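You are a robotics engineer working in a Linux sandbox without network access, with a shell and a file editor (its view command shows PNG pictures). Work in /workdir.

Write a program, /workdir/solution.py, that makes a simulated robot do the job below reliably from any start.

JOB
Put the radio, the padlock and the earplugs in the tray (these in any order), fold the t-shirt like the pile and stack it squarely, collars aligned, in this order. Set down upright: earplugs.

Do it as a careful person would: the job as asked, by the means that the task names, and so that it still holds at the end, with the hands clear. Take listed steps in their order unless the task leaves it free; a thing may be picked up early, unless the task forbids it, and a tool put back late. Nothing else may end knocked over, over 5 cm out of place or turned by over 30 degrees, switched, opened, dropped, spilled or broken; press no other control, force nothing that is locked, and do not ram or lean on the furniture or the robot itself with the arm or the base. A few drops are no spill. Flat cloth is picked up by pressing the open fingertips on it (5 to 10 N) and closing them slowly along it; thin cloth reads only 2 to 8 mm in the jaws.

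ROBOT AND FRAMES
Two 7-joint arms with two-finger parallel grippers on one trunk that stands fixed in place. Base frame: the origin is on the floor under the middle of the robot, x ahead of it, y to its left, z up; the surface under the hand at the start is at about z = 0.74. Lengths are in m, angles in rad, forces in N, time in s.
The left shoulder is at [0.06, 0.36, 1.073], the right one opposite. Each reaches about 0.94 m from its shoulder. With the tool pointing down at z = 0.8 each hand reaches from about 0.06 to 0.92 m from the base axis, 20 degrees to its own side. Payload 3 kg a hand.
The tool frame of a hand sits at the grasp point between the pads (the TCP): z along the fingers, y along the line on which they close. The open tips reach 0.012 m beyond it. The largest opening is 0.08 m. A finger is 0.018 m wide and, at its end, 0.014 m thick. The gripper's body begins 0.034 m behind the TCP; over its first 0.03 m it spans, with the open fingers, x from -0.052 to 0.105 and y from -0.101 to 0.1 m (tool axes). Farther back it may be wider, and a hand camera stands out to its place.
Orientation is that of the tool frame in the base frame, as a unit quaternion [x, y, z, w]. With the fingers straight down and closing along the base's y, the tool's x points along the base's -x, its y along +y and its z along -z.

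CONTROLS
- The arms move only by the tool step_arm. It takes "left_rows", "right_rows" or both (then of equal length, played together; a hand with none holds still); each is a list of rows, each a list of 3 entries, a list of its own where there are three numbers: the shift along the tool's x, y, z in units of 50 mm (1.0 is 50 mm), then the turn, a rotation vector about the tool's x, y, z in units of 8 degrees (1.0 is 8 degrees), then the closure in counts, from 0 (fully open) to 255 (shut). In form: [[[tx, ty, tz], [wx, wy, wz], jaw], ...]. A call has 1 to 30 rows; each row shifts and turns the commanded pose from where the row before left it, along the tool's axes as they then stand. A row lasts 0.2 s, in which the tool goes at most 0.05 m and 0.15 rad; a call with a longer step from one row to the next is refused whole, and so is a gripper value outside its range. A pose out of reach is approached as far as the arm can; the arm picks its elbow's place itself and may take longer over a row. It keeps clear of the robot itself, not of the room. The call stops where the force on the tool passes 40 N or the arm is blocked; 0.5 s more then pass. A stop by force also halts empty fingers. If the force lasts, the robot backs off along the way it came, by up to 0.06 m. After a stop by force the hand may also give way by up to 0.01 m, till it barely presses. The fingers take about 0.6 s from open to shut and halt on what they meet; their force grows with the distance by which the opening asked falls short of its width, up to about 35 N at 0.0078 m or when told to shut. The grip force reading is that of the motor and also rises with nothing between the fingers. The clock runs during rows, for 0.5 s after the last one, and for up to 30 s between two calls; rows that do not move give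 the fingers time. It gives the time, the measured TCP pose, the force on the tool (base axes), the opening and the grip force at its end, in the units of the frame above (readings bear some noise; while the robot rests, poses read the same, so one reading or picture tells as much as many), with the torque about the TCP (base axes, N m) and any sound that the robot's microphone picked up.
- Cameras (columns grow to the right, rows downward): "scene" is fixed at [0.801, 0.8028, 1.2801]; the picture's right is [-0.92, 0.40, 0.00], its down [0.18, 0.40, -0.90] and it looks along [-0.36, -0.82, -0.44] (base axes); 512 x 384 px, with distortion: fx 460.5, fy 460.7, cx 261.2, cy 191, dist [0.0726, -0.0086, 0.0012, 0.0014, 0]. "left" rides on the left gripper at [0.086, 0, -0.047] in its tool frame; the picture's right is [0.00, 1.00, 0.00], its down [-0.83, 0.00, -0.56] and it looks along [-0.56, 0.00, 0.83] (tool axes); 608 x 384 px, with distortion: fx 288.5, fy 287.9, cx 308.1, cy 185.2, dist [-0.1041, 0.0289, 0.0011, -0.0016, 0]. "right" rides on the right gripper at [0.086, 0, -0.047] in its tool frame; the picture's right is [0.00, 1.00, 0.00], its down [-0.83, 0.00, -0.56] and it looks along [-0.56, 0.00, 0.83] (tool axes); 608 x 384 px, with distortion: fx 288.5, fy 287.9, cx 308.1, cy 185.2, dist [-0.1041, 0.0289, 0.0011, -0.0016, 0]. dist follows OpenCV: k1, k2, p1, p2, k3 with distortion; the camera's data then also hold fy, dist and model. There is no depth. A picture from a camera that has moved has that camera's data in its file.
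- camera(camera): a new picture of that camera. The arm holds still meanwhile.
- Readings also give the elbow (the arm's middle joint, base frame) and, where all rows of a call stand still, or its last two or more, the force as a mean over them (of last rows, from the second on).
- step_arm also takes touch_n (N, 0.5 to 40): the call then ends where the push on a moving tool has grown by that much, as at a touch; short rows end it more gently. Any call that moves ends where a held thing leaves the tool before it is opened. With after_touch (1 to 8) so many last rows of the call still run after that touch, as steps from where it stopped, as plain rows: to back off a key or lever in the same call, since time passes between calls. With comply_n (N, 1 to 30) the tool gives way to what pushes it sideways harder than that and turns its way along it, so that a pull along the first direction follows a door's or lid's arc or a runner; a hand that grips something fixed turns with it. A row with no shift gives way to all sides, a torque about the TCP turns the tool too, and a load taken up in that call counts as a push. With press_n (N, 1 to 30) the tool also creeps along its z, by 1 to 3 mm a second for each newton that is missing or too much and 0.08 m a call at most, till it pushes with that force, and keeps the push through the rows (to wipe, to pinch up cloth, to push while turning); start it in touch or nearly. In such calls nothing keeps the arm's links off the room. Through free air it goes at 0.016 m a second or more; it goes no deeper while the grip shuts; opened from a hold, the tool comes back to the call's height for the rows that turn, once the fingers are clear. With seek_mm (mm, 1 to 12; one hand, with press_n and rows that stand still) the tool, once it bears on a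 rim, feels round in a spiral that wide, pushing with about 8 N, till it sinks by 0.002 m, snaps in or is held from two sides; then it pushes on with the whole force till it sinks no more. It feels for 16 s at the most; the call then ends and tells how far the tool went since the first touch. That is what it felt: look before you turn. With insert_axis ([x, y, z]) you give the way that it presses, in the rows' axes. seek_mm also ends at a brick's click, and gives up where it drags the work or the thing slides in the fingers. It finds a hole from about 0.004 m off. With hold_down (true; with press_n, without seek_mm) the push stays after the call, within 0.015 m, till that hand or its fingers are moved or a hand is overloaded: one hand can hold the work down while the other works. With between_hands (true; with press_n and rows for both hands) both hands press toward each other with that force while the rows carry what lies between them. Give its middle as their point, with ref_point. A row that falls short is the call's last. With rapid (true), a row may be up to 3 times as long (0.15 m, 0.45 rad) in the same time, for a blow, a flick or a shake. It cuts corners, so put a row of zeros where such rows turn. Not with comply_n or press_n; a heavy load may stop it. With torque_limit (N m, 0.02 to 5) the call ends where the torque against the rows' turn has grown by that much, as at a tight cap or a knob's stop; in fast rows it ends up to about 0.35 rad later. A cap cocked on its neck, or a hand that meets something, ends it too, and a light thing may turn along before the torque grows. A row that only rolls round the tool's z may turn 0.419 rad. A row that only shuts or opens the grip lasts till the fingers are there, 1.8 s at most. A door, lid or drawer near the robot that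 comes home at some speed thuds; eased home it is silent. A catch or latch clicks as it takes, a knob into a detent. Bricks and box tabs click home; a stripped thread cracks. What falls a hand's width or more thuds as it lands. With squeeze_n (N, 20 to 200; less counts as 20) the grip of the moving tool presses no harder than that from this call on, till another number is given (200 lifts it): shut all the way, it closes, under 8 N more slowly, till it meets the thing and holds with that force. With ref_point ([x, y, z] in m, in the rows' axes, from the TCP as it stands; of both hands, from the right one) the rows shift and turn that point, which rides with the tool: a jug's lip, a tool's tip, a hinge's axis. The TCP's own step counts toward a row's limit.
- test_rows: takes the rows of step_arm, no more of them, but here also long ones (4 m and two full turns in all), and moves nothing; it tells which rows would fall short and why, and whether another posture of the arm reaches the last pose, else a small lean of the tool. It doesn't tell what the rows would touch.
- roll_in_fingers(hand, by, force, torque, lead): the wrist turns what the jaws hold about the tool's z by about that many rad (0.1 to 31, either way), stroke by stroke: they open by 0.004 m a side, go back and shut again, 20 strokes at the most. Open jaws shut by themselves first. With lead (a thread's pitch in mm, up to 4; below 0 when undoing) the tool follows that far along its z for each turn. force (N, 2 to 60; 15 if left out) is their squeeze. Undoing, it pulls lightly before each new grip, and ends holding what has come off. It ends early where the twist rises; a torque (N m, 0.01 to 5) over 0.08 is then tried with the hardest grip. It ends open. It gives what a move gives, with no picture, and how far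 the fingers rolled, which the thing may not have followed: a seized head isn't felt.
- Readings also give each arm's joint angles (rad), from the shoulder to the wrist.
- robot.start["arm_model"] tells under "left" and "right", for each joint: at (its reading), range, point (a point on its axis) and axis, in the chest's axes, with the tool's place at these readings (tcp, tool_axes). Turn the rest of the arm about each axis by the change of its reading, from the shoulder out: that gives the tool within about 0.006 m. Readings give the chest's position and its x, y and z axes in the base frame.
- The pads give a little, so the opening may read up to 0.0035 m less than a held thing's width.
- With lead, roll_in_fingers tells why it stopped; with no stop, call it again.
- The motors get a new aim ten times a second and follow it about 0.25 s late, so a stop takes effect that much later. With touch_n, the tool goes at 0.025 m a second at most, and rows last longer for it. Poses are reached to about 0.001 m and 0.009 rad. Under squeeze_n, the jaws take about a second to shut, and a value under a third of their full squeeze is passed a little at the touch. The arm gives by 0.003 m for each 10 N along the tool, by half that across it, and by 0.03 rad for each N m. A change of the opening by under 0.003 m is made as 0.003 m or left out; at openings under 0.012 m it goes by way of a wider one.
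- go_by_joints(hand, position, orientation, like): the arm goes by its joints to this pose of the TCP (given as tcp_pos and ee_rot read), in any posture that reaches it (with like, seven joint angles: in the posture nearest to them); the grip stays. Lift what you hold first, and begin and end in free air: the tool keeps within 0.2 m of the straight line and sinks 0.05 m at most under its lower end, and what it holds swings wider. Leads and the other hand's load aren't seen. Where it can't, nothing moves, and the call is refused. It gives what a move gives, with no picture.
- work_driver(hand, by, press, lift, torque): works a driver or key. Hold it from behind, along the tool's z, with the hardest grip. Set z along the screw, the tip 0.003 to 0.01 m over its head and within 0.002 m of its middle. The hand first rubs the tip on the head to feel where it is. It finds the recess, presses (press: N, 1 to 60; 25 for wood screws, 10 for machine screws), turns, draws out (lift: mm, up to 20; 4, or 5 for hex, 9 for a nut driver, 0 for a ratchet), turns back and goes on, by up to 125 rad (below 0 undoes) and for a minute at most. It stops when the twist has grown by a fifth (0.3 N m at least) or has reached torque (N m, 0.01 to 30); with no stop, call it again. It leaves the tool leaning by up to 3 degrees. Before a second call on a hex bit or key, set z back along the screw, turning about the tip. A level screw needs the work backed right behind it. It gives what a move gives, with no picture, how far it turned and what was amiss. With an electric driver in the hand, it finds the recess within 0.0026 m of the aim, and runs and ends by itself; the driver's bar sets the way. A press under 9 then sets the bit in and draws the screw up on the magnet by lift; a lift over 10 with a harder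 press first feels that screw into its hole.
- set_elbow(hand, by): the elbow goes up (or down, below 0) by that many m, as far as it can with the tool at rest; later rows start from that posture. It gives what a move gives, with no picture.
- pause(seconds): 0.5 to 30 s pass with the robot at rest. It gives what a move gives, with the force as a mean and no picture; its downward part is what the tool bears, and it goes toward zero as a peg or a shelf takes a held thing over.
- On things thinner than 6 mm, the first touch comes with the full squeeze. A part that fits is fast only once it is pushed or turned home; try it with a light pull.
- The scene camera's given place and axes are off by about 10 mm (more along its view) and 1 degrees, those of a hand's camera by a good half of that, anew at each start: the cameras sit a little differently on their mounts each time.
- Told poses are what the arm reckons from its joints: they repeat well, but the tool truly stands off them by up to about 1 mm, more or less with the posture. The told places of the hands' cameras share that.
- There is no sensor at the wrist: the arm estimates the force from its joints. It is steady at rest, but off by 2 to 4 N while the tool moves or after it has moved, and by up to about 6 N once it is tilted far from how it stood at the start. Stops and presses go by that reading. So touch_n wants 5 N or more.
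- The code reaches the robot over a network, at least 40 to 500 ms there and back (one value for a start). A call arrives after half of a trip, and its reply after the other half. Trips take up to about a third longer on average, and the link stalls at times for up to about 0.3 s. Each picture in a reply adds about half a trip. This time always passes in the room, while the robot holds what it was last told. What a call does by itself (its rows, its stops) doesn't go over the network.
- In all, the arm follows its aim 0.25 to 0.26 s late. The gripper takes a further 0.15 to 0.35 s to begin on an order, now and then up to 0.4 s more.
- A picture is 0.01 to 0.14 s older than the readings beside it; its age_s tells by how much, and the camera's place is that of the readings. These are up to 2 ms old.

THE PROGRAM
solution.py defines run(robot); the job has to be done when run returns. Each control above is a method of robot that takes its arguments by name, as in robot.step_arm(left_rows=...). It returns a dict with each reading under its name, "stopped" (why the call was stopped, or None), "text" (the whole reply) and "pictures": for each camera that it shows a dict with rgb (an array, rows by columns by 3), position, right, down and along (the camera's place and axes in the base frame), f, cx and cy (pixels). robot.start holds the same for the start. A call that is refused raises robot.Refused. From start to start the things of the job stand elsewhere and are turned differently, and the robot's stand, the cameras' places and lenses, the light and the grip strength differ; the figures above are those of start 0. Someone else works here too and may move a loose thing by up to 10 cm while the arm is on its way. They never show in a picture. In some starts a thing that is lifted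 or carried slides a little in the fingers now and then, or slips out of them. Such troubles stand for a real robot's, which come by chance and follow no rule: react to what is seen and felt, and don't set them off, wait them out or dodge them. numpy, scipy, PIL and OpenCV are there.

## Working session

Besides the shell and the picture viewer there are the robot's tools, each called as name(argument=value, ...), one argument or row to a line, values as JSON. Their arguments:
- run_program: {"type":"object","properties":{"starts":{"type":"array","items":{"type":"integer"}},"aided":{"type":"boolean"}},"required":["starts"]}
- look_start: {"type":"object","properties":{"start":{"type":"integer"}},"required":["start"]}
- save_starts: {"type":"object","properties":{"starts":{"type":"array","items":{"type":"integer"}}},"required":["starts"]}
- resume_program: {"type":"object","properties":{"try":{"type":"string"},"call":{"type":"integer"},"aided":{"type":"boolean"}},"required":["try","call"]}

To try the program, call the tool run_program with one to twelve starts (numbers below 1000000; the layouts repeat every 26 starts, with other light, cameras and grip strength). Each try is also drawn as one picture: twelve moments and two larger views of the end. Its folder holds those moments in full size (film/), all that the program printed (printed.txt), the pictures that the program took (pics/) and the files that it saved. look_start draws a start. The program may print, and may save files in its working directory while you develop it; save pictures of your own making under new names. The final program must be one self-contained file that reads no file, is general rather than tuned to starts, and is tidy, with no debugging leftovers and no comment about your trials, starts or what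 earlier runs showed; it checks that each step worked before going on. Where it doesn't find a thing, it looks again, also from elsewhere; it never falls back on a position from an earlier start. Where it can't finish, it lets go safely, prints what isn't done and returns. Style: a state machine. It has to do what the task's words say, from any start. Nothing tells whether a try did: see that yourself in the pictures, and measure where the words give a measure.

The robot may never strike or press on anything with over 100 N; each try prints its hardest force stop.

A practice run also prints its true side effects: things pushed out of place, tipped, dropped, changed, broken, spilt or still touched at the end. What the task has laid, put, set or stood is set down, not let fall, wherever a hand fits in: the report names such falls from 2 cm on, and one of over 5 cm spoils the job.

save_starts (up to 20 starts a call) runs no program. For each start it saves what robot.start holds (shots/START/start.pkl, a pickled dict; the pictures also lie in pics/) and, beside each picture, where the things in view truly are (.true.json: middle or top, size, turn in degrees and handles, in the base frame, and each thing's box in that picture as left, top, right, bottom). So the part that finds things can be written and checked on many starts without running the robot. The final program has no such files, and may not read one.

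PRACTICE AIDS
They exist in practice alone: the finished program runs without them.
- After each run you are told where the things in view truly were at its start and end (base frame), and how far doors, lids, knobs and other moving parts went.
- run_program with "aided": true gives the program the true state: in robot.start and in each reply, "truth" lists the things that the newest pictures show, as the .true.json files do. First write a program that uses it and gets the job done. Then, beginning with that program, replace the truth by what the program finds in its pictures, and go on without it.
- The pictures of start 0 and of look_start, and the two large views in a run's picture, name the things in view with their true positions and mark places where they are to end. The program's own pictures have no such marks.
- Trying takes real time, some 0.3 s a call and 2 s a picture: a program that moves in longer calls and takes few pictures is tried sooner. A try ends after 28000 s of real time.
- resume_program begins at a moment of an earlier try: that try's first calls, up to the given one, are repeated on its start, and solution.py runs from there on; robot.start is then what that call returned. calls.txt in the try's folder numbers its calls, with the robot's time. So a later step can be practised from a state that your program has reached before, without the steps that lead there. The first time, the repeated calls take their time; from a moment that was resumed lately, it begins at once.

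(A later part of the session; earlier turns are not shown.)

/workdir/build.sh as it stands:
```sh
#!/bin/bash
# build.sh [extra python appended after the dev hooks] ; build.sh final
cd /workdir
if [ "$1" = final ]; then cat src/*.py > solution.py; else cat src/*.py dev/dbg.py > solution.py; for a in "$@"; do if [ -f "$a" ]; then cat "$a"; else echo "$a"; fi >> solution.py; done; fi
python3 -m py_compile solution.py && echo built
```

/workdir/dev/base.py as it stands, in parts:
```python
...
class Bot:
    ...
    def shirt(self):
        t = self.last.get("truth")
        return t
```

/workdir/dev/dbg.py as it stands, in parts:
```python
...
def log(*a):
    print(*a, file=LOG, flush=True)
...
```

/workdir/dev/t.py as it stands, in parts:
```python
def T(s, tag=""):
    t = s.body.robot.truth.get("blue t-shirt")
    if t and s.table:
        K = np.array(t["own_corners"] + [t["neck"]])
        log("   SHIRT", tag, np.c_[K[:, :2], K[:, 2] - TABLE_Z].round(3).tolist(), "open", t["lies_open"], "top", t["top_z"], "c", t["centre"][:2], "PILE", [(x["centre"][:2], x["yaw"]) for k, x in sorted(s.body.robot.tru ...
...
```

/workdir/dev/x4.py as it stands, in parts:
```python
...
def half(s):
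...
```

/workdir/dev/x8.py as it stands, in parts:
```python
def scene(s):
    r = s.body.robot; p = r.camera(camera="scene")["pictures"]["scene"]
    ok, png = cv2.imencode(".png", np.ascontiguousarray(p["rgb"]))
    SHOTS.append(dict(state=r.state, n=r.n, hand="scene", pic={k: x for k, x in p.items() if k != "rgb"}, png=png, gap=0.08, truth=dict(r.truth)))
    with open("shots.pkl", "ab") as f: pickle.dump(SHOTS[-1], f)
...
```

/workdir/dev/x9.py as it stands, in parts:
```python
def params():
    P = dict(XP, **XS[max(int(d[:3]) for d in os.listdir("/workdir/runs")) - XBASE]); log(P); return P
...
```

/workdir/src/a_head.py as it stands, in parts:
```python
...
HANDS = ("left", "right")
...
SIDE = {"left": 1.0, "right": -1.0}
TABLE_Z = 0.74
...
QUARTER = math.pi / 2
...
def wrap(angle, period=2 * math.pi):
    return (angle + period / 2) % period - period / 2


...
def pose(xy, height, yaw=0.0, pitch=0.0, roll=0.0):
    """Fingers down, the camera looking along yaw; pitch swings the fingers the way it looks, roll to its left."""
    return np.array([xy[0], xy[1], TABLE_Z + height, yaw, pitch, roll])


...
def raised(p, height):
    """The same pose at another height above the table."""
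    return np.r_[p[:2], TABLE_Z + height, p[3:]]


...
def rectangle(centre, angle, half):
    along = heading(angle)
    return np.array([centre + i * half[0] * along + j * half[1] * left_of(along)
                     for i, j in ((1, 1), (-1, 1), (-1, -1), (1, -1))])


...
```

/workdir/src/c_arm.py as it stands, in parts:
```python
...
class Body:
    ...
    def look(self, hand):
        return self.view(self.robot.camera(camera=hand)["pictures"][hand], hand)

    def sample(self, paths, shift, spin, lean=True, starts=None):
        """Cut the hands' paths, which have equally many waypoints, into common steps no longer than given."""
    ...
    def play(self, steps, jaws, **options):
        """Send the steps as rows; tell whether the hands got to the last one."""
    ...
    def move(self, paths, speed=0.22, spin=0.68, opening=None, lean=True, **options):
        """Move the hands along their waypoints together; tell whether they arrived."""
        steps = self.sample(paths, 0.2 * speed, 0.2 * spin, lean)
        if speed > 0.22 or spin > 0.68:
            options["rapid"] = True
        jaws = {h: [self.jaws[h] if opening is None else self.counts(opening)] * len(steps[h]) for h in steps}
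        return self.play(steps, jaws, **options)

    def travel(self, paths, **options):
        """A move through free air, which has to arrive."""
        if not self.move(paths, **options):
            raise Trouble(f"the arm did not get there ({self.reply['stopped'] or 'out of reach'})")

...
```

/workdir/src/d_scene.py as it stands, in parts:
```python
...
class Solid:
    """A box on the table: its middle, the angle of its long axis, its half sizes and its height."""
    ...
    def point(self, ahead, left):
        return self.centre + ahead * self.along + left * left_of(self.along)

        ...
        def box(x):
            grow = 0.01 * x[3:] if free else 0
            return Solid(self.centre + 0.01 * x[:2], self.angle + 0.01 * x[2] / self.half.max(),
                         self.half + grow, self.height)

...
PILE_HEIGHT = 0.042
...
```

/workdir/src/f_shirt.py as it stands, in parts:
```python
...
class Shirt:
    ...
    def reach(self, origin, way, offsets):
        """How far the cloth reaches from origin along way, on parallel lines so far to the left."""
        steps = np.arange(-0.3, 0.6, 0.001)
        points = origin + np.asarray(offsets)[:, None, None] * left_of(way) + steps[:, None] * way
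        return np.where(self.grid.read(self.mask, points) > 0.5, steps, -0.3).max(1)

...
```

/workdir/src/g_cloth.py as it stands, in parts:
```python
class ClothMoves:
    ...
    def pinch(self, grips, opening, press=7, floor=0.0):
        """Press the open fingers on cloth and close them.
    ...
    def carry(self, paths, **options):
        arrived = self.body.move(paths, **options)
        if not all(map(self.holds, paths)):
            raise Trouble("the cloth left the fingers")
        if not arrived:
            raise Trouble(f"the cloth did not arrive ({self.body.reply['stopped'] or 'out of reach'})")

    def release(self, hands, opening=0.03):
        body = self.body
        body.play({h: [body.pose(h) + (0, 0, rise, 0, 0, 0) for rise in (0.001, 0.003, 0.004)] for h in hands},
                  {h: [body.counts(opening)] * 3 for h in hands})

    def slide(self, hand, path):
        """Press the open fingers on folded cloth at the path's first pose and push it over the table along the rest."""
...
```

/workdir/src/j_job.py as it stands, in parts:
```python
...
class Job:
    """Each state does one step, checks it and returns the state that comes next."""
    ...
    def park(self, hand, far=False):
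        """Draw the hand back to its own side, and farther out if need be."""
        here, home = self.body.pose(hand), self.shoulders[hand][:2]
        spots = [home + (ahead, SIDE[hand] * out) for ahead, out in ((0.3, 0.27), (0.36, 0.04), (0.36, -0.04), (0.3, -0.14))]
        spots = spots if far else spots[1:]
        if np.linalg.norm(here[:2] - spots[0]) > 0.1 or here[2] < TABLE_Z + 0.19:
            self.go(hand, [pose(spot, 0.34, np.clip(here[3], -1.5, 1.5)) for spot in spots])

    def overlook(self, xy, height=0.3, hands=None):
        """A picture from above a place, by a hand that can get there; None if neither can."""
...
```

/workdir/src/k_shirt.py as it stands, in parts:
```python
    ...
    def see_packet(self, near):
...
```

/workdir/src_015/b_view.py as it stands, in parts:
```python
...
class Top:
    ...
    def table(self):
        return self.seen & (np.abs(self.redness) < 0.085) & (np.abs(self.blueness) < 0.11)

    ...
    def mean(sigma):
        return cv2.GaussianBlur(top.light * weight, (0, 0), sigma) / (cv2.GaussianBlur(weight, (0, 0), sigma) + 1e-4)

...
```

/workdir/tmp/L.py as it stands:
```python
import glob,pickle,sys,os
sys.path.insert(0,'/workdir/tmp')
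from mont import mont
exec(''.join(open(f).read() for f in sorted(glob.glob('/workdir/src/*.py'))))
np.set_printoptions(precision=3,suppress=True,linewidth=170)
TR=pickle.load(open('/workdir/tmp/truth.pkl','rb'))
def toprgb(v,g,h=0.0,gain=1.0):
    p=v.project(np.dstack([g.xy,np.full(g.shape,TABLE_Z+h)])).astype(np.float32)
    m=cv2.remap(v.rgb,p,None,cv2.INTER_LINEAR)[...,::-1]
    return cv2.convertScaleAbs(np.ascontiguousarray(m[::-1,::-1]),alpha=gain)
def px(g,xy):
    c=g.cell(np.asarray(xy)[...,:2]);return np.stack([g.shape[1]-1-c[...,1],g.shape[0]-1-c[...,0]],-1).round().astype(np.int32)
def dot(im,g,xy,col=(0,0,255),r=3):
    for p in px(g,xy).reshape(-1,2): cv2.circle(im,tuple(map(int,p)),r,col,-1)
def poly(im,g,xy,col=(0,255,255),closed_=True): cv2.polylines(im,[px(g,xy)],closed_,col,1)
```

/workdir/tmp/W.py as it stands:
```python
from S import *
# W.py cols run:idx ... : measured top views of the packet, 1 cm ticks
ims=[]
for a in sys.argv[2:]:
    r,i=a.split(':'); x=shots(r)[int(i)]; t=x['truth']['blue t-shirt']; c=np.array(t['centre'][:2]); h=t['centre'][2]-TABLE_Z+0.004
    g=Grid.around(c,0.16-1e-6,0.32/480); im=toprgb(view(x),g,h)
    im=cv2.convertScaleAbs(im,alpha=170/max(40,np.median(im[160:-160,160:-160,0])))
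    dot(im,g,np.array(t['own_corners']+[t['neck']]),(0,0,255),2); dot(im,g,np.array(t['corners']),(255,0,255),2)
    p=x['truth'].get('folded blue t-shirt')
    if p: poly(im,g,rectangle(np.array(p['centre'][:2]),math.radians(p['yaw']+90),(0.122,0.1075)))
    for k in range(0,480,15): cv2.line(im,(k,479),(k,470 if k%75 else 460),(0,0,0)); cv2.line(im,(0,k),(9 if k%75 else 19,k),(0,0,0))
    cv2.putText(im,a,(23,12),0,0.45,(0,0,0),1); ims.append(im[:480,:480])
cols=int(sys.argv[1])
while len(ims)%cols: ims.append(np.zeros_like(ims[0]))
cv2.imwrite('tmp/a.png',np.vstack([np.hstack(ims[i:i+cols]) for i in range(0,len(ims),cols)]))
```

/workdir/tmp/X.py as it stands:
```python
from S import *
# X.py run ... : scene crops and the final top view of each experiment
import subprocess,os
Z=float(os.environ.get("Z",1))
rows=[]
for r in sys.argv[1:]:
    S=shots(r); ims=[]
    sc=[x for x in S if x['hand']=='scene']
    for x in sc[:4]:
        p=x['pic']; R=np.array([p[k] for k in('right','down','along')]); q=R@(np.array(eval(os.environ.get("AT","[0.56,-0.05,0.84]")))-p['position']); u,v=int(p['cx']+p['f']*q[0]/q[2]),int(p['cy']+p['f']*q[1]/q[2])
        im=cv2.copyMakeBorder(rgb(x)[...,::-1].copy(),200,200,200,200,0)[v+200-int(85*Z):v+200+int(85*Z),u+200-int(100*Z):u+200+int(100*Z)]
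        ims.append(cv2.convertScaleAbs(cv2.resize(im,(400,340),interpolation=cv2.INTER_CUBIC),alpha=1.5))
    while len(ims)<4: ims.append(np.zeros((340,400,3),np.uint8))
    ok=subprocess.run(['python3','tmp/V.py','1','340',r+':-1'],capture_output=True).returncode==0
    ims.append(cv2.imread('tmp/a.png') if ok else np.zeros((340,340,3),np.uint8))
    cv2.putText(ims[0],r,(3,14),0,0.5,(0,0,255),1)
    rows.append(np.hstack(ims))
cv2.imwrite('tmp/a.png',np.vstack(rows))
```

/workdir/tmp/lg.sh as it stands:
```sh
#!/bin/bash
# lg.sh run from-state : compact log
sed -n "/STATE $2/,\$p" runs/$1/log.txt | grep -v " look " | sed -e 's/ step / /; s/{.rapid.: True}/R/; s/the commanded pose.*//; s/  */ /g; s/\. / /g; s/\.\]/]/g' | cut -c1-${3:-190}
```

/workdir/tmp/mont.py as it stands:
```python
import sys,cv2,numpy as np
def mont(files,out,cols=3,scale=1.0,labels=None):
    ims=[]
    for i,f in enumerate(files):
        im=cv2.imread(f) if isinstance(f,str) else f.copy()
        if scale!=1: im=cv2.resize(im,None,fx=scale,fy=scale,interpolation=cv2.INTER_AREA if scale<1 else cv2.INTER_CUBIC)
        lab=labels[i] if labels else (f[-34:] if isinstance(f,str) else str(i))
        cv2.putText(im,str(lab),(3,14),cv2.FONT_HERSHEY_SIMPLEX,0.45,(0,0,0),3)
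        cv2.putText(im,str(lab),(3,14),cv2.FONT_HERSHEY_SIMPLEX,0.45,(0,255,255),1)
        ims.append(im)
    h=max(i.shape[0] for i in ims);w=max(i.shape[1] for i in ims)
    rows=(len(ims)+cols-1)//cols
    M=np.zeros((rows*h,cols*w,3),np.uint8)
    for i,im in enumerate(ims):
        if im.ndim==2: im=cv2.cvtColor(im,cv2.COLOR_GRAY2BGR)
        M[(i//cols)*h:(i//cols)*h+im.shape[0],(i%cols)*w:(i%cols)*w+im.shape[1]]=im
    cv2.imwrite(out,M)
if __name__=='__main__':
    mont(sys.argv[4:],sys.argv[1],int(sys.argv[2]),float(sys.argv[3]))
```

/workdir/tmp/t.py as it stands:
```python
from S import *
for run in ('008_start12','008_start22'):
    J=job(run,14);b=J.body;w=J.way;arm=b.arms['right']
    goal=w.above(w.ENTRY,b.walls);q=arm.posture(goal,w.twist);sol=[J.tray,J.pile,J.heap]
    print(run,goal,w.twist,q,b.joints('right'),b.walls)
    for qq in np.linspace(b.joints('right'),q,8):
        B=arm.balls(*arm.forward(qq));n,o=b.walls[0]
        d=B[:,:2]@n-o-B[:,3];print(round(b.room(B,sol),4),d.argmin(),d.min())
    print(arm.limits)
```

View /workdir/tmp/a.png

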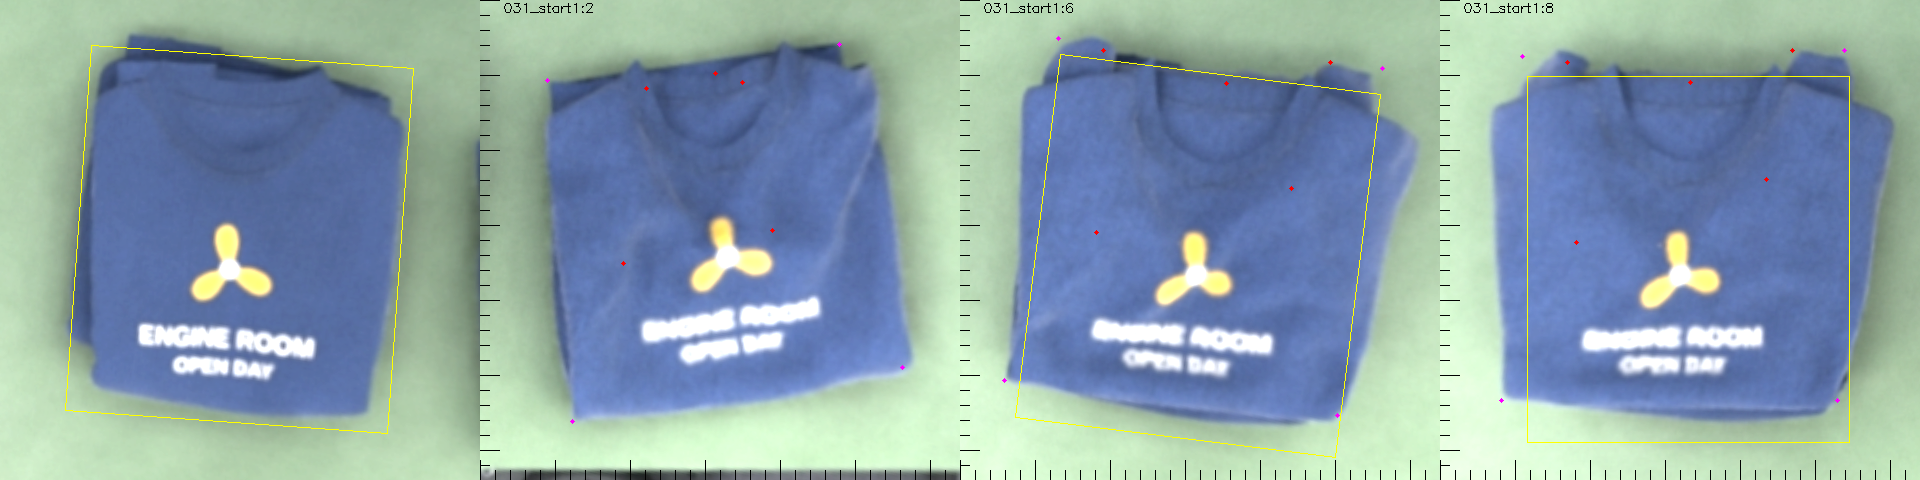

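```bash
cd /workdir; cat >> dev/x9.py <<'EOF'
def xdeep(s):
    packet = s.packet; goal = Solid(packet.centre + (0.15, 0.02), s.pile.angle, packet.half, packet.height)
    twist = wrap(goal.angle - packet.angle); yaw = s.table.yaw - 1.0
    s.cloth.slide("left", [pose(packet.centre, 0, yaw), pose(goal.centre, 0, yaw + twist)])
    s.see_packet(goal.centre); log(s.packet.centre, s.packet.angle, s.packet.half)
    return "xtrail"
Job.xdeep = xdeep
def xtrail(s):
    P = params(); b = s.body; packet, pile = s.packet, s.pile
    grips = {}
    for h in HANDS:
        side = SIDE[h]; out = -packet.along
        lat = side * (packet.half[1] - P["inset"])
        back = s.shirt.reach(packet.centre, -packet.along, -lat + np.array([-0.006, 0, 0.006])).mean()
        grips[h] = pose(packet.point(-back, lat) - P["deep"] * out, 0.017, packet.angle - side * QUARTER, P["pitch"]), out
    b.travel({"right": [raised(grips["right"][0] - np.r_[0.1 * s.table.left, 0, 0, 0, 0], 0.25)], "left": [raised(grips["left"][0], 0.25)]}, speed=0.35, spin=1.6)
    s.cloth.pinch(grips, P["open"], press=8)
    local = {h: packet.local(g[:2]) for h, (g, _) in grips.items()}; log(local)
    def over(box, *stations):
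        return {h: [pose(box.point(local[h][0] + a, local[h][1] + SIDE[h] * P["spread"]), z, box.angle - SIDE[h] * QUARTER, P["pitch"]) for a, z in stations] for h in HANDS}
    top = PILE_HEIGHT; H = P["lift"]; fwd = P["fwd"]
    ahead = pile.local(packet.centre)[0]
    s.cloth.carry(over(packet, (0.15 * fwd, 0.45 * H), (0.5 * fwd, 0.8 * H), (fwd, H)), speed=0.15)
    s.cloth.carry(over(pile, (ahead + fwd, H)), speed=0.15); scene(s); T(s, "hang")
    s.cloth.carry(over(pile, (0.13, H + 0.01)), speed=0.12); scene(s)
    s.cloth.carry(over(pile, (0.05, top + P["late"]), (0.008, top + 0.06), (-P["over"], top + 0.03)), speed=0.12); scene(s)
    s.cloth.release(HANDS, 0.04)
    b.travel({h: [raised(b.pose(h), 0.2)] for h in HANDS}, speed=0.15)
    b.robot.state = "check_stack"
    s.park("right")
    s.overlook(pile.centre, 0.38, ["left"]); scene(s); T(s, "end"); log(b.robot.truth.get("blue t-shirt"))
    return "finish"
Job.xtrail = xtrail
XP = dict(inset=0.035, deep=0.025, open=0.035, pitch=0.2, spread=0.003, over=0.02, lift=0.15, fwd=0.07, late=0.11)
EOF
./build.sh dev/t.py dev/x8.py dev/x9.py 'RESUME=("031_start1",168,"xdeep")' 'XBASE=34' 'XS=[dict()]'
```

```text
built
```

resume_program(
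  try="031_start1",
  call=168,
  aided=true,
)

```text
start 1: the program ran to its end; ended at 326 s after 24 calls; force stops 0; side effects: shirt pile was pushed out of place; picture: runs/034_start1/film.png
truly, at the start (base frame, m): radio middle [0.486, -0.376, 0.755], turned -168.0 degrees; shirt tray top [0.69, -0.45, 0.744], turned -90.0 degrees; padlock middle [0.588, -0.174, 0.75], turned -59.0 degrees; earplugs middle [0.466, 0.152, 0.762], turned -84.0 degrees; blue t-shirt middle [0.709, -0.026, 0.77], its own corners (two of the hem, then the upper outer ends) [[0.642, 0.02, 0.742], [0.688, -0.049, 0.744], [0.668, -0.102, 0.741], [0.687, 0.077, 0.741]], the middle of its top edge [0.793, -0.083, 0.749], 17% lying open; tray middle [0.69, -0.45, 0.76], turned -90.0 degrees; folded blue t-shirt middle [0.652, 0.3, 0.771], turned -98.0 degrees; folded blue t-shirt middle [0.661, 0.295, 0.75], turned -101.0 degrees
truly, at the end (base frame, m): radio middle [0.726, -0.457, 0.759], turned 180.0 degrees; shirt tray top [0.69, -0.45, 0.744], turned -90.0 degrees; padlock middle [0.645, -0.485, 0.754], turned -90.0 degrees; earplugs middle [0.645, -0.434, 0.766], turned -39.0 degrees; blue t-shirt middle [0.575, 0.206, 0.793], its own corners (two of the hem, then the upper outer ends) [[0.689, 0.23, 0.787], [0.678, 0.166, 0.793], [0.575, 0.17, 0.796], [0.576, 0.274, 0.786]], the middle of its top edge [0.684, 0.183, 0.789], 30% lying open; folded blue t-shirt middle [0.585, 0.198, 0.771], turned -95.0 degrees; folded blue t-shirt middle [0.607, 0.195, 0.75], turned -101.0 degrees; tray middle [0.69, -0.45, 0.76], turned -90.0 degrees
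truly, parts that move: brown mailer right inner wall turns from 90 (shut) to 0 (open) degrees: -0 at the start, -0 to -0 on the way, -0 at the end
Not done: the t-shirt not folded and stacked
```

```bash
cd /workdir; export PYTHONPATH=$PYTHONPATH:tmp; cat > tmp/ww.sh <<'EOF'
#!/bin/bash
export PYTHONPATH=$PYTHONPATH:tmp; AT=${AT:-"[0.64,0.2,0.85]"} Z=1.7 python3 tmp/X.py "$@"; cp tmp/a.png tmp/b.png
python3 tmp/W.py 4 $(for r in "$@"; do echo $r:-2; done); python3 -c "
import cv2,numpy as np
a=cv2.imread('tmp/b.png');b=cv2.imread('tmp/a.png');cv2.imwrite('tmp/a.png',np.vstack([a,cv2.copyMakeBorder(b,0,0,0,a.shape[1]-b.shape[1],0)]))"
EOF
chmod +x tmp/ww.sh; tmp/lg.sh 034_start1 xdeep 250; tmp/ww.sh 034_start1
```

```text
STATE xdeep after #168 cpu 0.4
 #169 [291.9|3] n=5 R l:[ 0.556 -0.096 0.81 ] g80.1 F[-1 0 0] 
 #170 [292.9|6] n=2 l:[ 0.558 -0.096 0.766] g80.1 F[-1 1 1] 
 #171 [295.4|21] n=10 {'press_n': 4} l:[ 0.707 -0.075 0.76 ] g80.1 F[-1 1 3] 
 #172 [296.8|27] n=3 l:[ 0.706 -0.076 0.879] g80.1 F[-1 1 0] 
 #173 [297.5|28] n=1 l:[ 0.706 -0.076 0.909] g80.1 F[-1 -0 -1] 
 #174 [300.5|30] go_b n= {'hand': 'left'} l:[ 0.725 -0.074 1.1 ] g80.1 F[-0 2 1] r:[ 0.42 -0.4 1.08] g29.7 F[ 1 -0 -1] 
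[ 0.699 -0.074] -0.04658542173577329 [0.116 0.113]
STATE xtrail after #175 cpu 0.7
{'inset': 0.035, 'deep': 0.025, 'open': 0.035, 'pitch': 0.2, 'spread': 0.003, 'over': 0.02, 'lift': 0.15, 'fwd': 0.07, 'late': 0.11}
 #176 [302.6|33] n=5 R l:[0.612 0.01 0.99 ] g80.1 F[-1 1 0] r:[ 0.61 -0.247 0.988] g29.7 F[ 1 1 -0] 
 #177 [304.7|35] n=4 R l:[0.594 0.008 0.801] g34.7 F[-1 0 1] r:[ 0.593 -0.146 0.801] g34.7 F[ 1 1 -1] 
 #178 [305.7|39] n=2 l:[0.594 0.008 0.764] g34.7 F[-0 2 2] r:[ 0.592 -0.146 0.764] g34.7 F[1 2 1] 
 #179 [308.4|61] n=11 {'press_n': 8} l:[0.611 0.007 0.762] g6.4 F[-4 0 8] r:[ 0.61 -0.147 0.761] g7.0 F[-2 0 8] 
{'left': array([-0.092, 0.078]), 'right': array([-0.086, -0.078])}
 #180 [310.2|75] n=6 l:[0.682 0.008 0.884] g5.3 F[-1 0 -1] r:[ 0.68 -0.154 0.886] g3.6 F[ 0 1 -2] 
 #181 [313.4|97] n=9 l:[0.725 0.264 0.891] g5.3 F[-1 0 1] r:[0.708 0.103 0.889] g3.4 F[ 1 2 -0] 
 SHIRT hang [[0.828, 0.189, 0.006], [0.802, 0.131, 0.014], [0.721, 0.147, 0.035], [0.736, 0.253, 0.043], [0.817, 0.144, 0.006]] open 0.17 top 0.893 c [0.745, 0.179] PILE [([0.588, 0.198], -94.0), ([0.608, 0.195], -101.0)]
 #183 [315.6|116] n=4 l:[0.64 0.278 0.899] g5.3 F[-2 -1 -0] r:[0.624 0.116 0.9 ] g3.4 F[ 0 2 -0] 
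 #185 [318.1|141] n=9 l:[0.492 0.295 0.813] g5.3 F[-1 0 0] r:[0.475 0.135 0.812] g3.4 F[1 2 0] 
 #187 [319.4|152] n=3 l:[0.492 0.296 0.817] g39.5 F[-1 1 -1] r:[0.475 0.135 0.815] g39.5 F[ 2 0 -0] 
 #188 [321.1|161] n=5 l:[0.492 0.296 0.94 ] g39.5 F[-0 1 1] r:[0.474 0.135 0.94 ] g39.5 F[-1 1 -0] 
 #189 [323.5|163] go_b n= {'hand': 'right'} l:[0.492 0.296 0.94 ] g39.5 F[-1 1 0] r:[ 0.42 -0.4 1.081] g39.5 F[-0 1 -1] 
 #190 [325.3|165] go_b n= {'hand': 'left'} l:[0.595 0.224 1.12 ] g39.5 F[-2 1 -0] r:[ 0.42 -0.4 1.081] g39.5 F[ 2 1 -0] 
 SHIRT end [[0.689, 0.23, 0.047], [0.678, 0.166, 0.053], [0.575, 0.17, 0.056], [0.576, 0.274, 0.046], [0.684, 0.183, 0.049]] open 0.3 top 0.82 c [0.575, 0.206] PILE [([0.585, 0.198], -95.0), ([0.607, 0.195], -101.0)]
{'name': 'blue t-shirt', 'centre': [0.575, 0.206, 0.793], 'corners': [[0.458, 0.111, 0.795], [0.688, 0.094, 0.794], [0.715, 0.291, 0.788], [0.483, 0.331, 0.795]], 'top_z': 0.82, 'own_corners': [[0.689, 0.23, 0.787], [0.678, 0.166, 0.793], [0.575, 0.1
```

View /workdir/tmp/a.png

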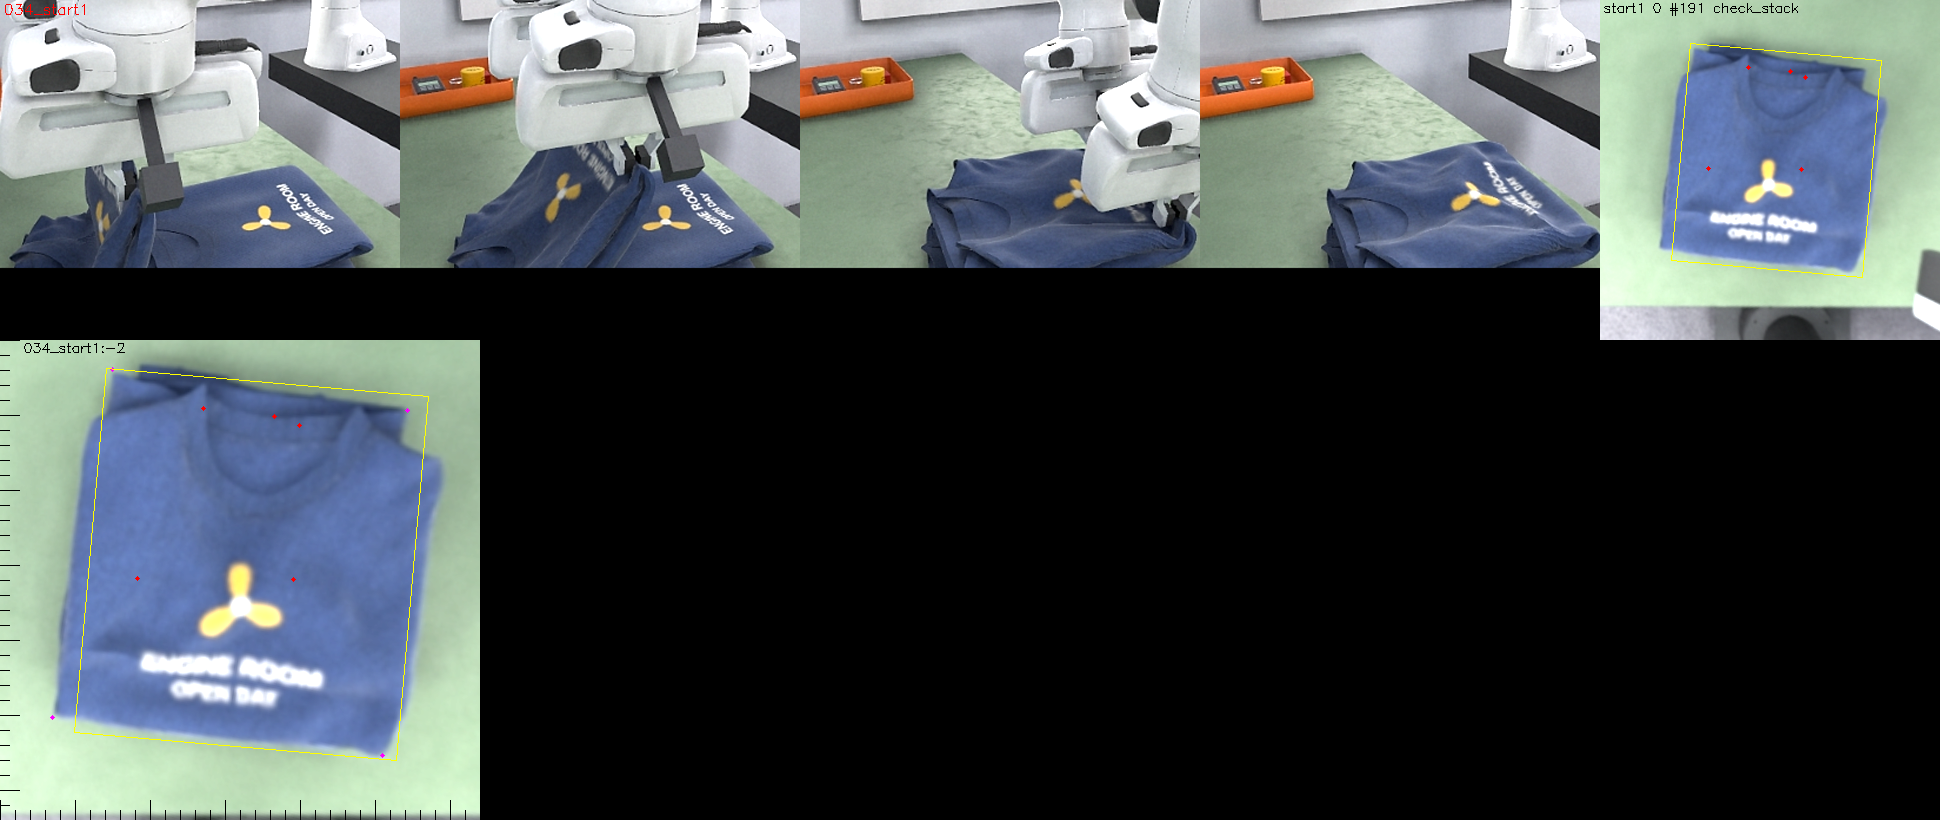

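```bash
cd /workdir; cat >> dev/x9.py <<'EOF'
def xslide(s):
    b = s.body; pile = s.pile; c = pile.centre
    for press, a, shift, tw in ((4, 0.0, (0.05, 0.05), 0.0), (12, 0.0, (0.05, 0.0), 0.0), (12, -0.07, (-0.06, 0.0), 0.0), (25, -0.07, (-0.04, 0.04), 0.0)):
        p = c + a * pile.along; yaw = -0.2
        b.travel({"left": [pose(p, 0.16, yaw), pose(p, 0.09, yaw)]}, speed=0.35, spin=1.6, opening=0.08)
        b.move({"left": [pose(p, 0.056, yaw)]}, speed=0.15)
        here = b.pose("left")
        steps = [here] * 4 + b.sample({"left": [pose(p + shift, here[2] - TABLE_Z, yaw + tw)]}, 0.02, 0.14)["left"]
        b.play({"left": steps}, {"left": [0] * len(steps)}, press_n=press)
        b.travel({"left": [raised(b.pose("left"), 0.2)]})
        b.look("left"); T(s, f"slid {press} {shift}")
        c = np.array(b.robot.truth["folded blue t-shirt"]["centre"][:2])
    return "finish"
Job.xslide = xslide
EOF
./build.sh dev/t.py dev/x8.py dev/x9.py 'RESUME=("031_start1",168,"xslide")'
```

```text
built
```

resume_program(
  try="031_start1",
  call=168,
  aided=true,
)

```text
start 1: the program ran to its end; ended at 314 s after 20 calls; force stops 4, the hardest at 40 N; side effects: shirt pile was pushed out of place; picture: runs/035_start1/film.png
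truly, at the start (base frame, m): radio middle [0.486, -0.376, 0.755], turned -168.0 degrees; shirt tray top [0.69, -0.45, 0.744], turned -90.0 degrees; padlock middle [0.588, -0.174, 0.75], turned -59.0 degrees; earplugs middle [0.466, 0.152, 0.762], turned -84.0 degrees; blue t-shirt middle [0.709, -0.026, 0.77], its own corners (two of the hem, then the upper outer ends) [[0.642, 0.02, 0.742], [0.688, -0.049, 0.744], [0.668, -0.102, 0.741], [0.687, 0.077, 0.741]], the middle of its top edge [0.793, -0.083, 0.749], 17% lying open; tray middle [0.69, -0.45, 0.76], turned -90.0 degrees; folded blue t-shirt middle [0.652, 0.3, 0.771], turned -98.0 degrees; folded blue t-shirt middle [0.661, 0.295, 0.75], turned -101.0 degrees
truly, at the end (base frame, m): radio middle [0.726, -0.457, 0.759], turned 180.0 degrees; shirt tray top [0.69, -0.45, 0.744], turned -90.0 degrees; padlock middle [0.645, -0.485, 0.754], turned -90.0 degrees; earplugs middle [0.645, -0.434, 0.766], turned -39.0 degrees; blue t-shirt middle [0.552, -0.094, 0.752], its own corners (two of the hem, then the upper outer ends) [[0.653, -0.045, 0.745], [0.657, -0.109, 0.754], [0.558, -0.129, 0.751], [0.536, -0.03, 0.745]], the middle of its top edge [0.663, -0.091, 0.746], 29% lying open; folded blue t-shirt middle [0.57, 0.221, 0.771], turned -95.0 degrees; folded blue t-shirt middle [0.59, 0.219, 0.75], turned -101.0 degrees; bus coupler middle [0.505, 0.607, 0.748], turned -2.0 degrees; tray middle [0.69, -0.45, 0.76], turned -90.0 degrees
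Not done: the t-shirt not folded and stacked
```

```bash
cd /workdir; tmp/lg.sh 035_start1 xslide 350 | sed 's/\[\[.*PILE/PILE/'
```

```text
STATE xslide after #168 cpu 0.6
 #169 [292.0|5] n=6 R l:[0.592 0.202 0.832] g80.1 F[-2 0 1] 
 #170 [293.0|6] n=2 l:[0.591 0.201 0.795] g80.1 F[-1 1 0] 
 #171 [294.8|11] n=8 {'press_n': 4} l:[0.601 0.209 0.793] g79.8 F[-0 1 0] stopped in row 7 (left hand): the force on the tool passed its limit a
 #172 [296.2|15] n=4 l:[0.601 0.209 0.94 ] g80.1 F[-0 1 -1] 
 SHIRT slid 4 (0.05, 0.05) PILE [([0.589, 0.199], -94.0), ([0.609, 0.196], -101.0)]
 #174 [297.5|18] n=2 R l:[0.59 0.199 0.83 ] g80.1 F[-1 1 0] 
 #175 [298.4|19] n=2 l:[0.588 0.2 0.796] g80.1 F[-2 1 0] 
 #176 [300.3|23] n=7 {'press_n': 12} l:[0.605 0.198 0.791] g80.1 F[-1 2 1] stopped in row 7 (left hand): the force on the tool passed its limit a
 #177 [302.4|27] n=4 l:[0.605 0.198 0.938] g80.1 F[-0 0 0] 
 SHIRT slid 12 (0.05, 0.0) PILE [([0.599, 0.198], -94.0), ([0.618, 0.195], -101.0)]
 #179 [303.7|29] n=3 R l:[0.529 0.208 0.831] g80.1 F[-2 1 2] 
 #180 [304.7|30] n=2 l:[0.531 0.208 0.795] g80.1 F[-1 1 0] 
 #181 [306.5|34] n=8 {'press_n': 12} l:[0.519 0.208 0.791] g80.1 F[0 0 0] stopped in row 7 (left hand): the force on the tool passed its limit a
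 #182 [308.7|38] n=4 l:[0.519 0.207 0.94 ] g80.1 F[-2 1 -0] 
 SHIRT slid 12 (-0.06, 0.0) PILE [([0.593, 0.198], -94.0), ([0.612, 0.195], -101.0)]
 #184 [309.8|41] n=2 R l:[0.524 0.208 0.83 ] g80.1 F[-0 1 2] 
 #185 [310.8|42] n=2 l:[0.524 0.207 0.796] g80.1 F[-1 1 1] 
 #186 [312.7|47] n=7 {'press_n': 25} l:[0.508 0.224 0.79 ] g79.8 F[-3 0 9] stopped in row 7 (left hand): the force on the tool passed its limit a
 #187 [314.2|51] n=4 l:[0.508 0.225 0.937] g80.1 F[-1 0 -0] 
 SHIRT slid 25 (-0.04, 0.04) PILE [([0.57, 0.221], -95.0), ([0.59, 0.219], -101.0)]
```

```bash
cd /workdir; cat >> dev/x9.py <<'EOF'
def xslide(s):
    b = s.body; pile = s.pile; c = pile.centre
    for press, a, shift, tw, step in ((4, 0.0, (0.04, 0.04), 0.0, 0.002), (4, 0.0, (0.06, 0.0), 0.0, 0.004), (8, -0.07, (-0.06, 0.0), 0.0, 0.004), (8, -0.07, (-0.04, 0.04), 0.0, 0.008)):
        p = c + a * pile.along; yaw = -0.2
        b.travel({"left": [pose(p, 0.16, yaw), pose(p, 0.09, yaw)]}, speed=0.35, spin=1.6, opening=0.08)
        b.move({"left": [pose(p, 0.056, yaw)]}, speed=0.15)
        for k in (0.5, 1.0):
            here = b.pose("left")
            steps = [here] * (4 if k < 1 else 0) + b.sample({"left": [pose(p + k * np.array(shift), here[2] - TABLE_Z, yaw + tw)]}, step, 0.14)["left"]
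            b.play({"left": steps}, {"left": [0] * len(steps)}, press_n=press); log(b.reply["stopped"], b.reply["left_moment"])
        b.travel({"left": [raised(b.pose("left"), 0.2)]})
        b.look("left"); T(s, f"slid {press} {shift}")
        c = np.array(b.robot.truth["folded blue t-shirt"]["centre"][:2])
    return "finish"
Job.xslide = xslide
EOF
./build.sh dev/t.py dev/x8.py dev/x9.py 'RESUME=("031_start1",168,"xslide")'
```

```text
built
```

resume_program(
  try="031_start1",
  call=168,
  aided=true,
)

```text
start 1: the program ran to its end; ended at 326 s after 24 calls; force stops 2, the hardest at 40 N; side effects: shirt pile was pushed out of place; picture: runs/036_start1/film.png
truly, at the start (base frame, m): radio middle [0.486, -0.376, 0.755], turned -168.0 degrees; shirt tray top [0.69, -0.45, 0.744], turned -90.0 degrees; padlock middle [0.588, -0.174, 0.75], turned -59.0 degrees; earplugs middle [0.466, 0.152, 0.762], turned -84.0 degrees; blue t-shirt middle [0.709, -0.026, 0.77], its own corners (two of the hem, then the upper outer ends) [[0.642, 0.02, 0.742], [0.688, -0.049, 0.744], [0.668, -0.102, 0.741], [0.687, 0.077, 0.741]], the middle of its top edge [0.793, -0.083, 0.749], 17% lying open; tray middle [0.69, -0.45, 0.76], turned -90.0 degrees; folded blue t-shirt middle [0.652, 0.3, 0.771], turned -98.0 degrees; folded blue t-shirt middle [0.661, 0.295, 0.75], turned -101.0 degrees
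truly, at the end (base frame, m): radio middle [0.726, -0.457, 0.759], turned 180.0 degrees; shirt tray top [0.69, -0.45, 0.744], turned -90.0 degrees; padlock middle [0.645, -0.485, 0.754], turned -90.0 degrees; earplugs middle [0.645, -0.434, 0.766], turned -39.0 degrees; blue t-shirt middle [0.552, -0.094, 0.752], its own corners (two of the hem, then the upper outer ends) [[0.653, -0.045, 0.745], [0.657, -0.109, 0.754], [0.558, -0.129, 0.751], [0.536, -0.03, 0.745]], the middle of its top edge [0.663, -0.091, 0.746], 29% lying open; folded blue t-shirt middle [0.542, 0.224, 0.771], turned -96.0 degrees; folded blue t-shirt middle [0.572, 0.213, 0.75], turned -102.0 degrees; bus coupler middle [0.505, 0.607, 0.748], turned -2.0 degrees; tray middle [0.69, -0.45, 0.76], turned -90.0 degrees; licence key case middle [0.62, 0.607, 0.748], turned 3.0 degrees
Not done: the t-shirt not folded and stacked
```

```bash
cd /workdir; tmp/lg.sh 036_start1 xslide 350 | sed 's/\[\[.*PILE/PILE/'
```

```text
STATE xslide after #168 cpu 0.6
 #169 [292.0|3] n=6 R l:[0.592 0.203 0.832] g80.1 F[-2 0 1] 
 #170 [293.0|4] n=2 l:[0.591 0.201 0.794] g80.1 F[-1 1 0] 
 #171 [297.4|16] n=19 {'press_n': 4} l:[0.613 0.221 0.793] g79.8 F[-3 2 5] 
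None [-0.27, -0.11, -0.09]
 #172 [300.8|23] n=14 {'press_n': 4} l:[0.63 0.241 0.792] g79.8 F[-3 -0 5] 
None [-0.09, -0.33, -0.12]
 #173 [302.2|25] n=4 l:[0.63 0.242 0.939] g80.1 F[0 0 0] 
 SHIRT slid 4 (0.04, 0.04) PILE [([0.596, 0.202], -95.0), ([0.616, 0.199], -102.0)]
 #175 [303.4|28] n=2 R l:[0.596 0.201 0.83 ] g80.1 F[-1 1 -0] 
 #176 [304.4|30] n=2 l:[0.596 0.202 0.796] g80.1 F[-1 -0 -0] 
 #177 [306.7|35] n=12 {'press_n': 4} l:[0.608 0.202 0.792] g80.1 F[-2 -0 2] stopped in row 9 (left hand): the force on the tool passed its limit a
stopped in row 9 (left hand): the force on the tool passed its limit at 40 N (the readings are from after the stop); 
 #178 [307.9|38] n=12 {'press_n': 4} l:[0.616 0.202 0.793] g80.1 F[-2 -0 1] stopped in row 4 (left hand): the force on the tool passed its limit a
stopped in row 4 (left hand): the force on the tool passed its limit at 40 N (the readings are from after the stop); 
 #179 [309.3|42] n=4 l:[0.615 0.202 0.94 ] g80.1 F[-0 1 -1] 
 SHIRT slid 4 (0.06, 0.0) PILE [([0.601, 0.201], -95.0), ([0.621, 0.198], -102.0)]
 #181 [310.7|45] n=3 R l:[0.532 0.21 0.831] g80.1 F[-2 1 1] 
 #182 [311.6|47] n=2 l:[0.532 0.211 0.795] g80.1 F[-1 1 1] 
 #183 [314.6|55] n=12 {'press_n': 8} l:[0.502 0.21 0.789] g79.8 F[1 1 5] 
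None [-0.01, -0.16, -0.13]
 #184 [316.8|59] n=8 {'press_n': 8} l:[0.472 0.21 0.789] g79.8 F[0 1 8] 
None [-0.15, -0.11, 0.03]
 #185 [318.2|62] n=4 l:[0.472 0.211 0.937] g80.1 F[-1 1 -1] 
 SHIRT slid 8 (-0.06, 0.0) PILE [([0.567, 0.2], -95.0), ([0.588, 0.198], -101.0)]
 #187 [319.4|64] n=2 R l:[0.498 0.21 0.832] g80.1 F[ 0 1 -0] 
 #188 [320.4|65] n=2 l:[0.497 0.209 0.796] g80.1 F[-1 2 0] 
 #189 [322.6|70] n=8 {'press_n': 8} l:[0.479 0.229 0.79 ] g79.8 F[-1 0 7] 
None [-0.01, 0.16, -0.27]
 #190 [323.9|72] n=4 {'press_n': 8} l:[0.457 0.25 0.789] g79.8 F[-0 -2 6] 
None [0.19, -0.19, -0.13]
 #191 [326.1|76] n=4 l:[0.459 0.249 0.937] g80.1 F[-2 1 -0] 
 SHIRT slid 8 (-0.04, 0.04) PILE [([0.542, 0.224], -96.0), ([0.572, 0.213], -102.0)]
```

```bash
cd /workdir; export PYTHONPATH=$PYTHONPATH:tmp; ls shots/0 shots/0/pics; python3 - <<'EOF'
import json,glob,numpy as np,cv2,math,sys
sys.path.insert(0,'tmp')
from L import *
edges={0:.44,4:.44,8:.44,15:.44,18:.49,19:.49,3:.34,16:.34,22:.34,25:.29,12:.24,17:.24}
ims=[]
for s in range(26):
    T={}
    for k in (s,s+26):
      for f in glob.glob(f'shots/{k}/**/*.true.json',recursive=True):
        d=json.load(open(f)); d=d['things'] if isinstance(d,dict) and 'things' in d else d
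        for t in d: T[(t['name'],round(t.get('centre',t.get('top',[0,0,0]))[2],2))]=t
    im=np.full((260,380,3),255,np.uint8); P=lambda xy:(int(190-xy[1]*200),int(260-xy[0]*200))
    cv2.line(im,P((edges.get(s,.39),1)),P((edges.get(s,.39),-1)),(0,150,0))
    for sh in (.36,-.36): cv2.circle(im,P((.06,sh)),int(.8*200),(220,220,220))
    for t in T.values():
        c=t.get('centre') or t.get('top')
        if c is None or c[2]<0.7: continue
        if 'size' in t and 'yaw' in t:
            col=(255,0,0) if 'folded' in t['name'] else (0,120,255) if 'tray' in t['name'] else (0,160,0) if t['name'] in('radio','padlock','earplugs') else (0,0,200)
            cv2.polylines(im,[np.array([P(p) for p in rectangle(np.array(c[:2]),math.radians(t['yaw']),np.array(t['size'][:2])/2)])],True,col)
            if col==(0,0,200): cv2.putText(im,f"{t['size'][2]*100:.0f}",P(c),0,0.3,col)
        else: cv2.circle(im,P(c),20,(200,150,0))
    cv2.putText(im,str(s),(3,15),0,0.5,(0,0,0)); cv2.rectangle(im,(0,0),(379,259),(0,0,0)); ims.append(im)
while len(ims)%5: ims.append(ims[0]*0)
cv2.imwrite('tmp/a.png',np.vstack([np.hstack(ims[i:i+5]) for i in range(0,len(ims),5)]))
EOF
```

```text
shots/0:
pics
start.pkl

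shots/0/pics:
000_left.json
000_left.png
000_left.true.json
000_right.json
000_right.png
000_right.true.json
000_scene.json
000_scene.png
000_scene.true.json
```

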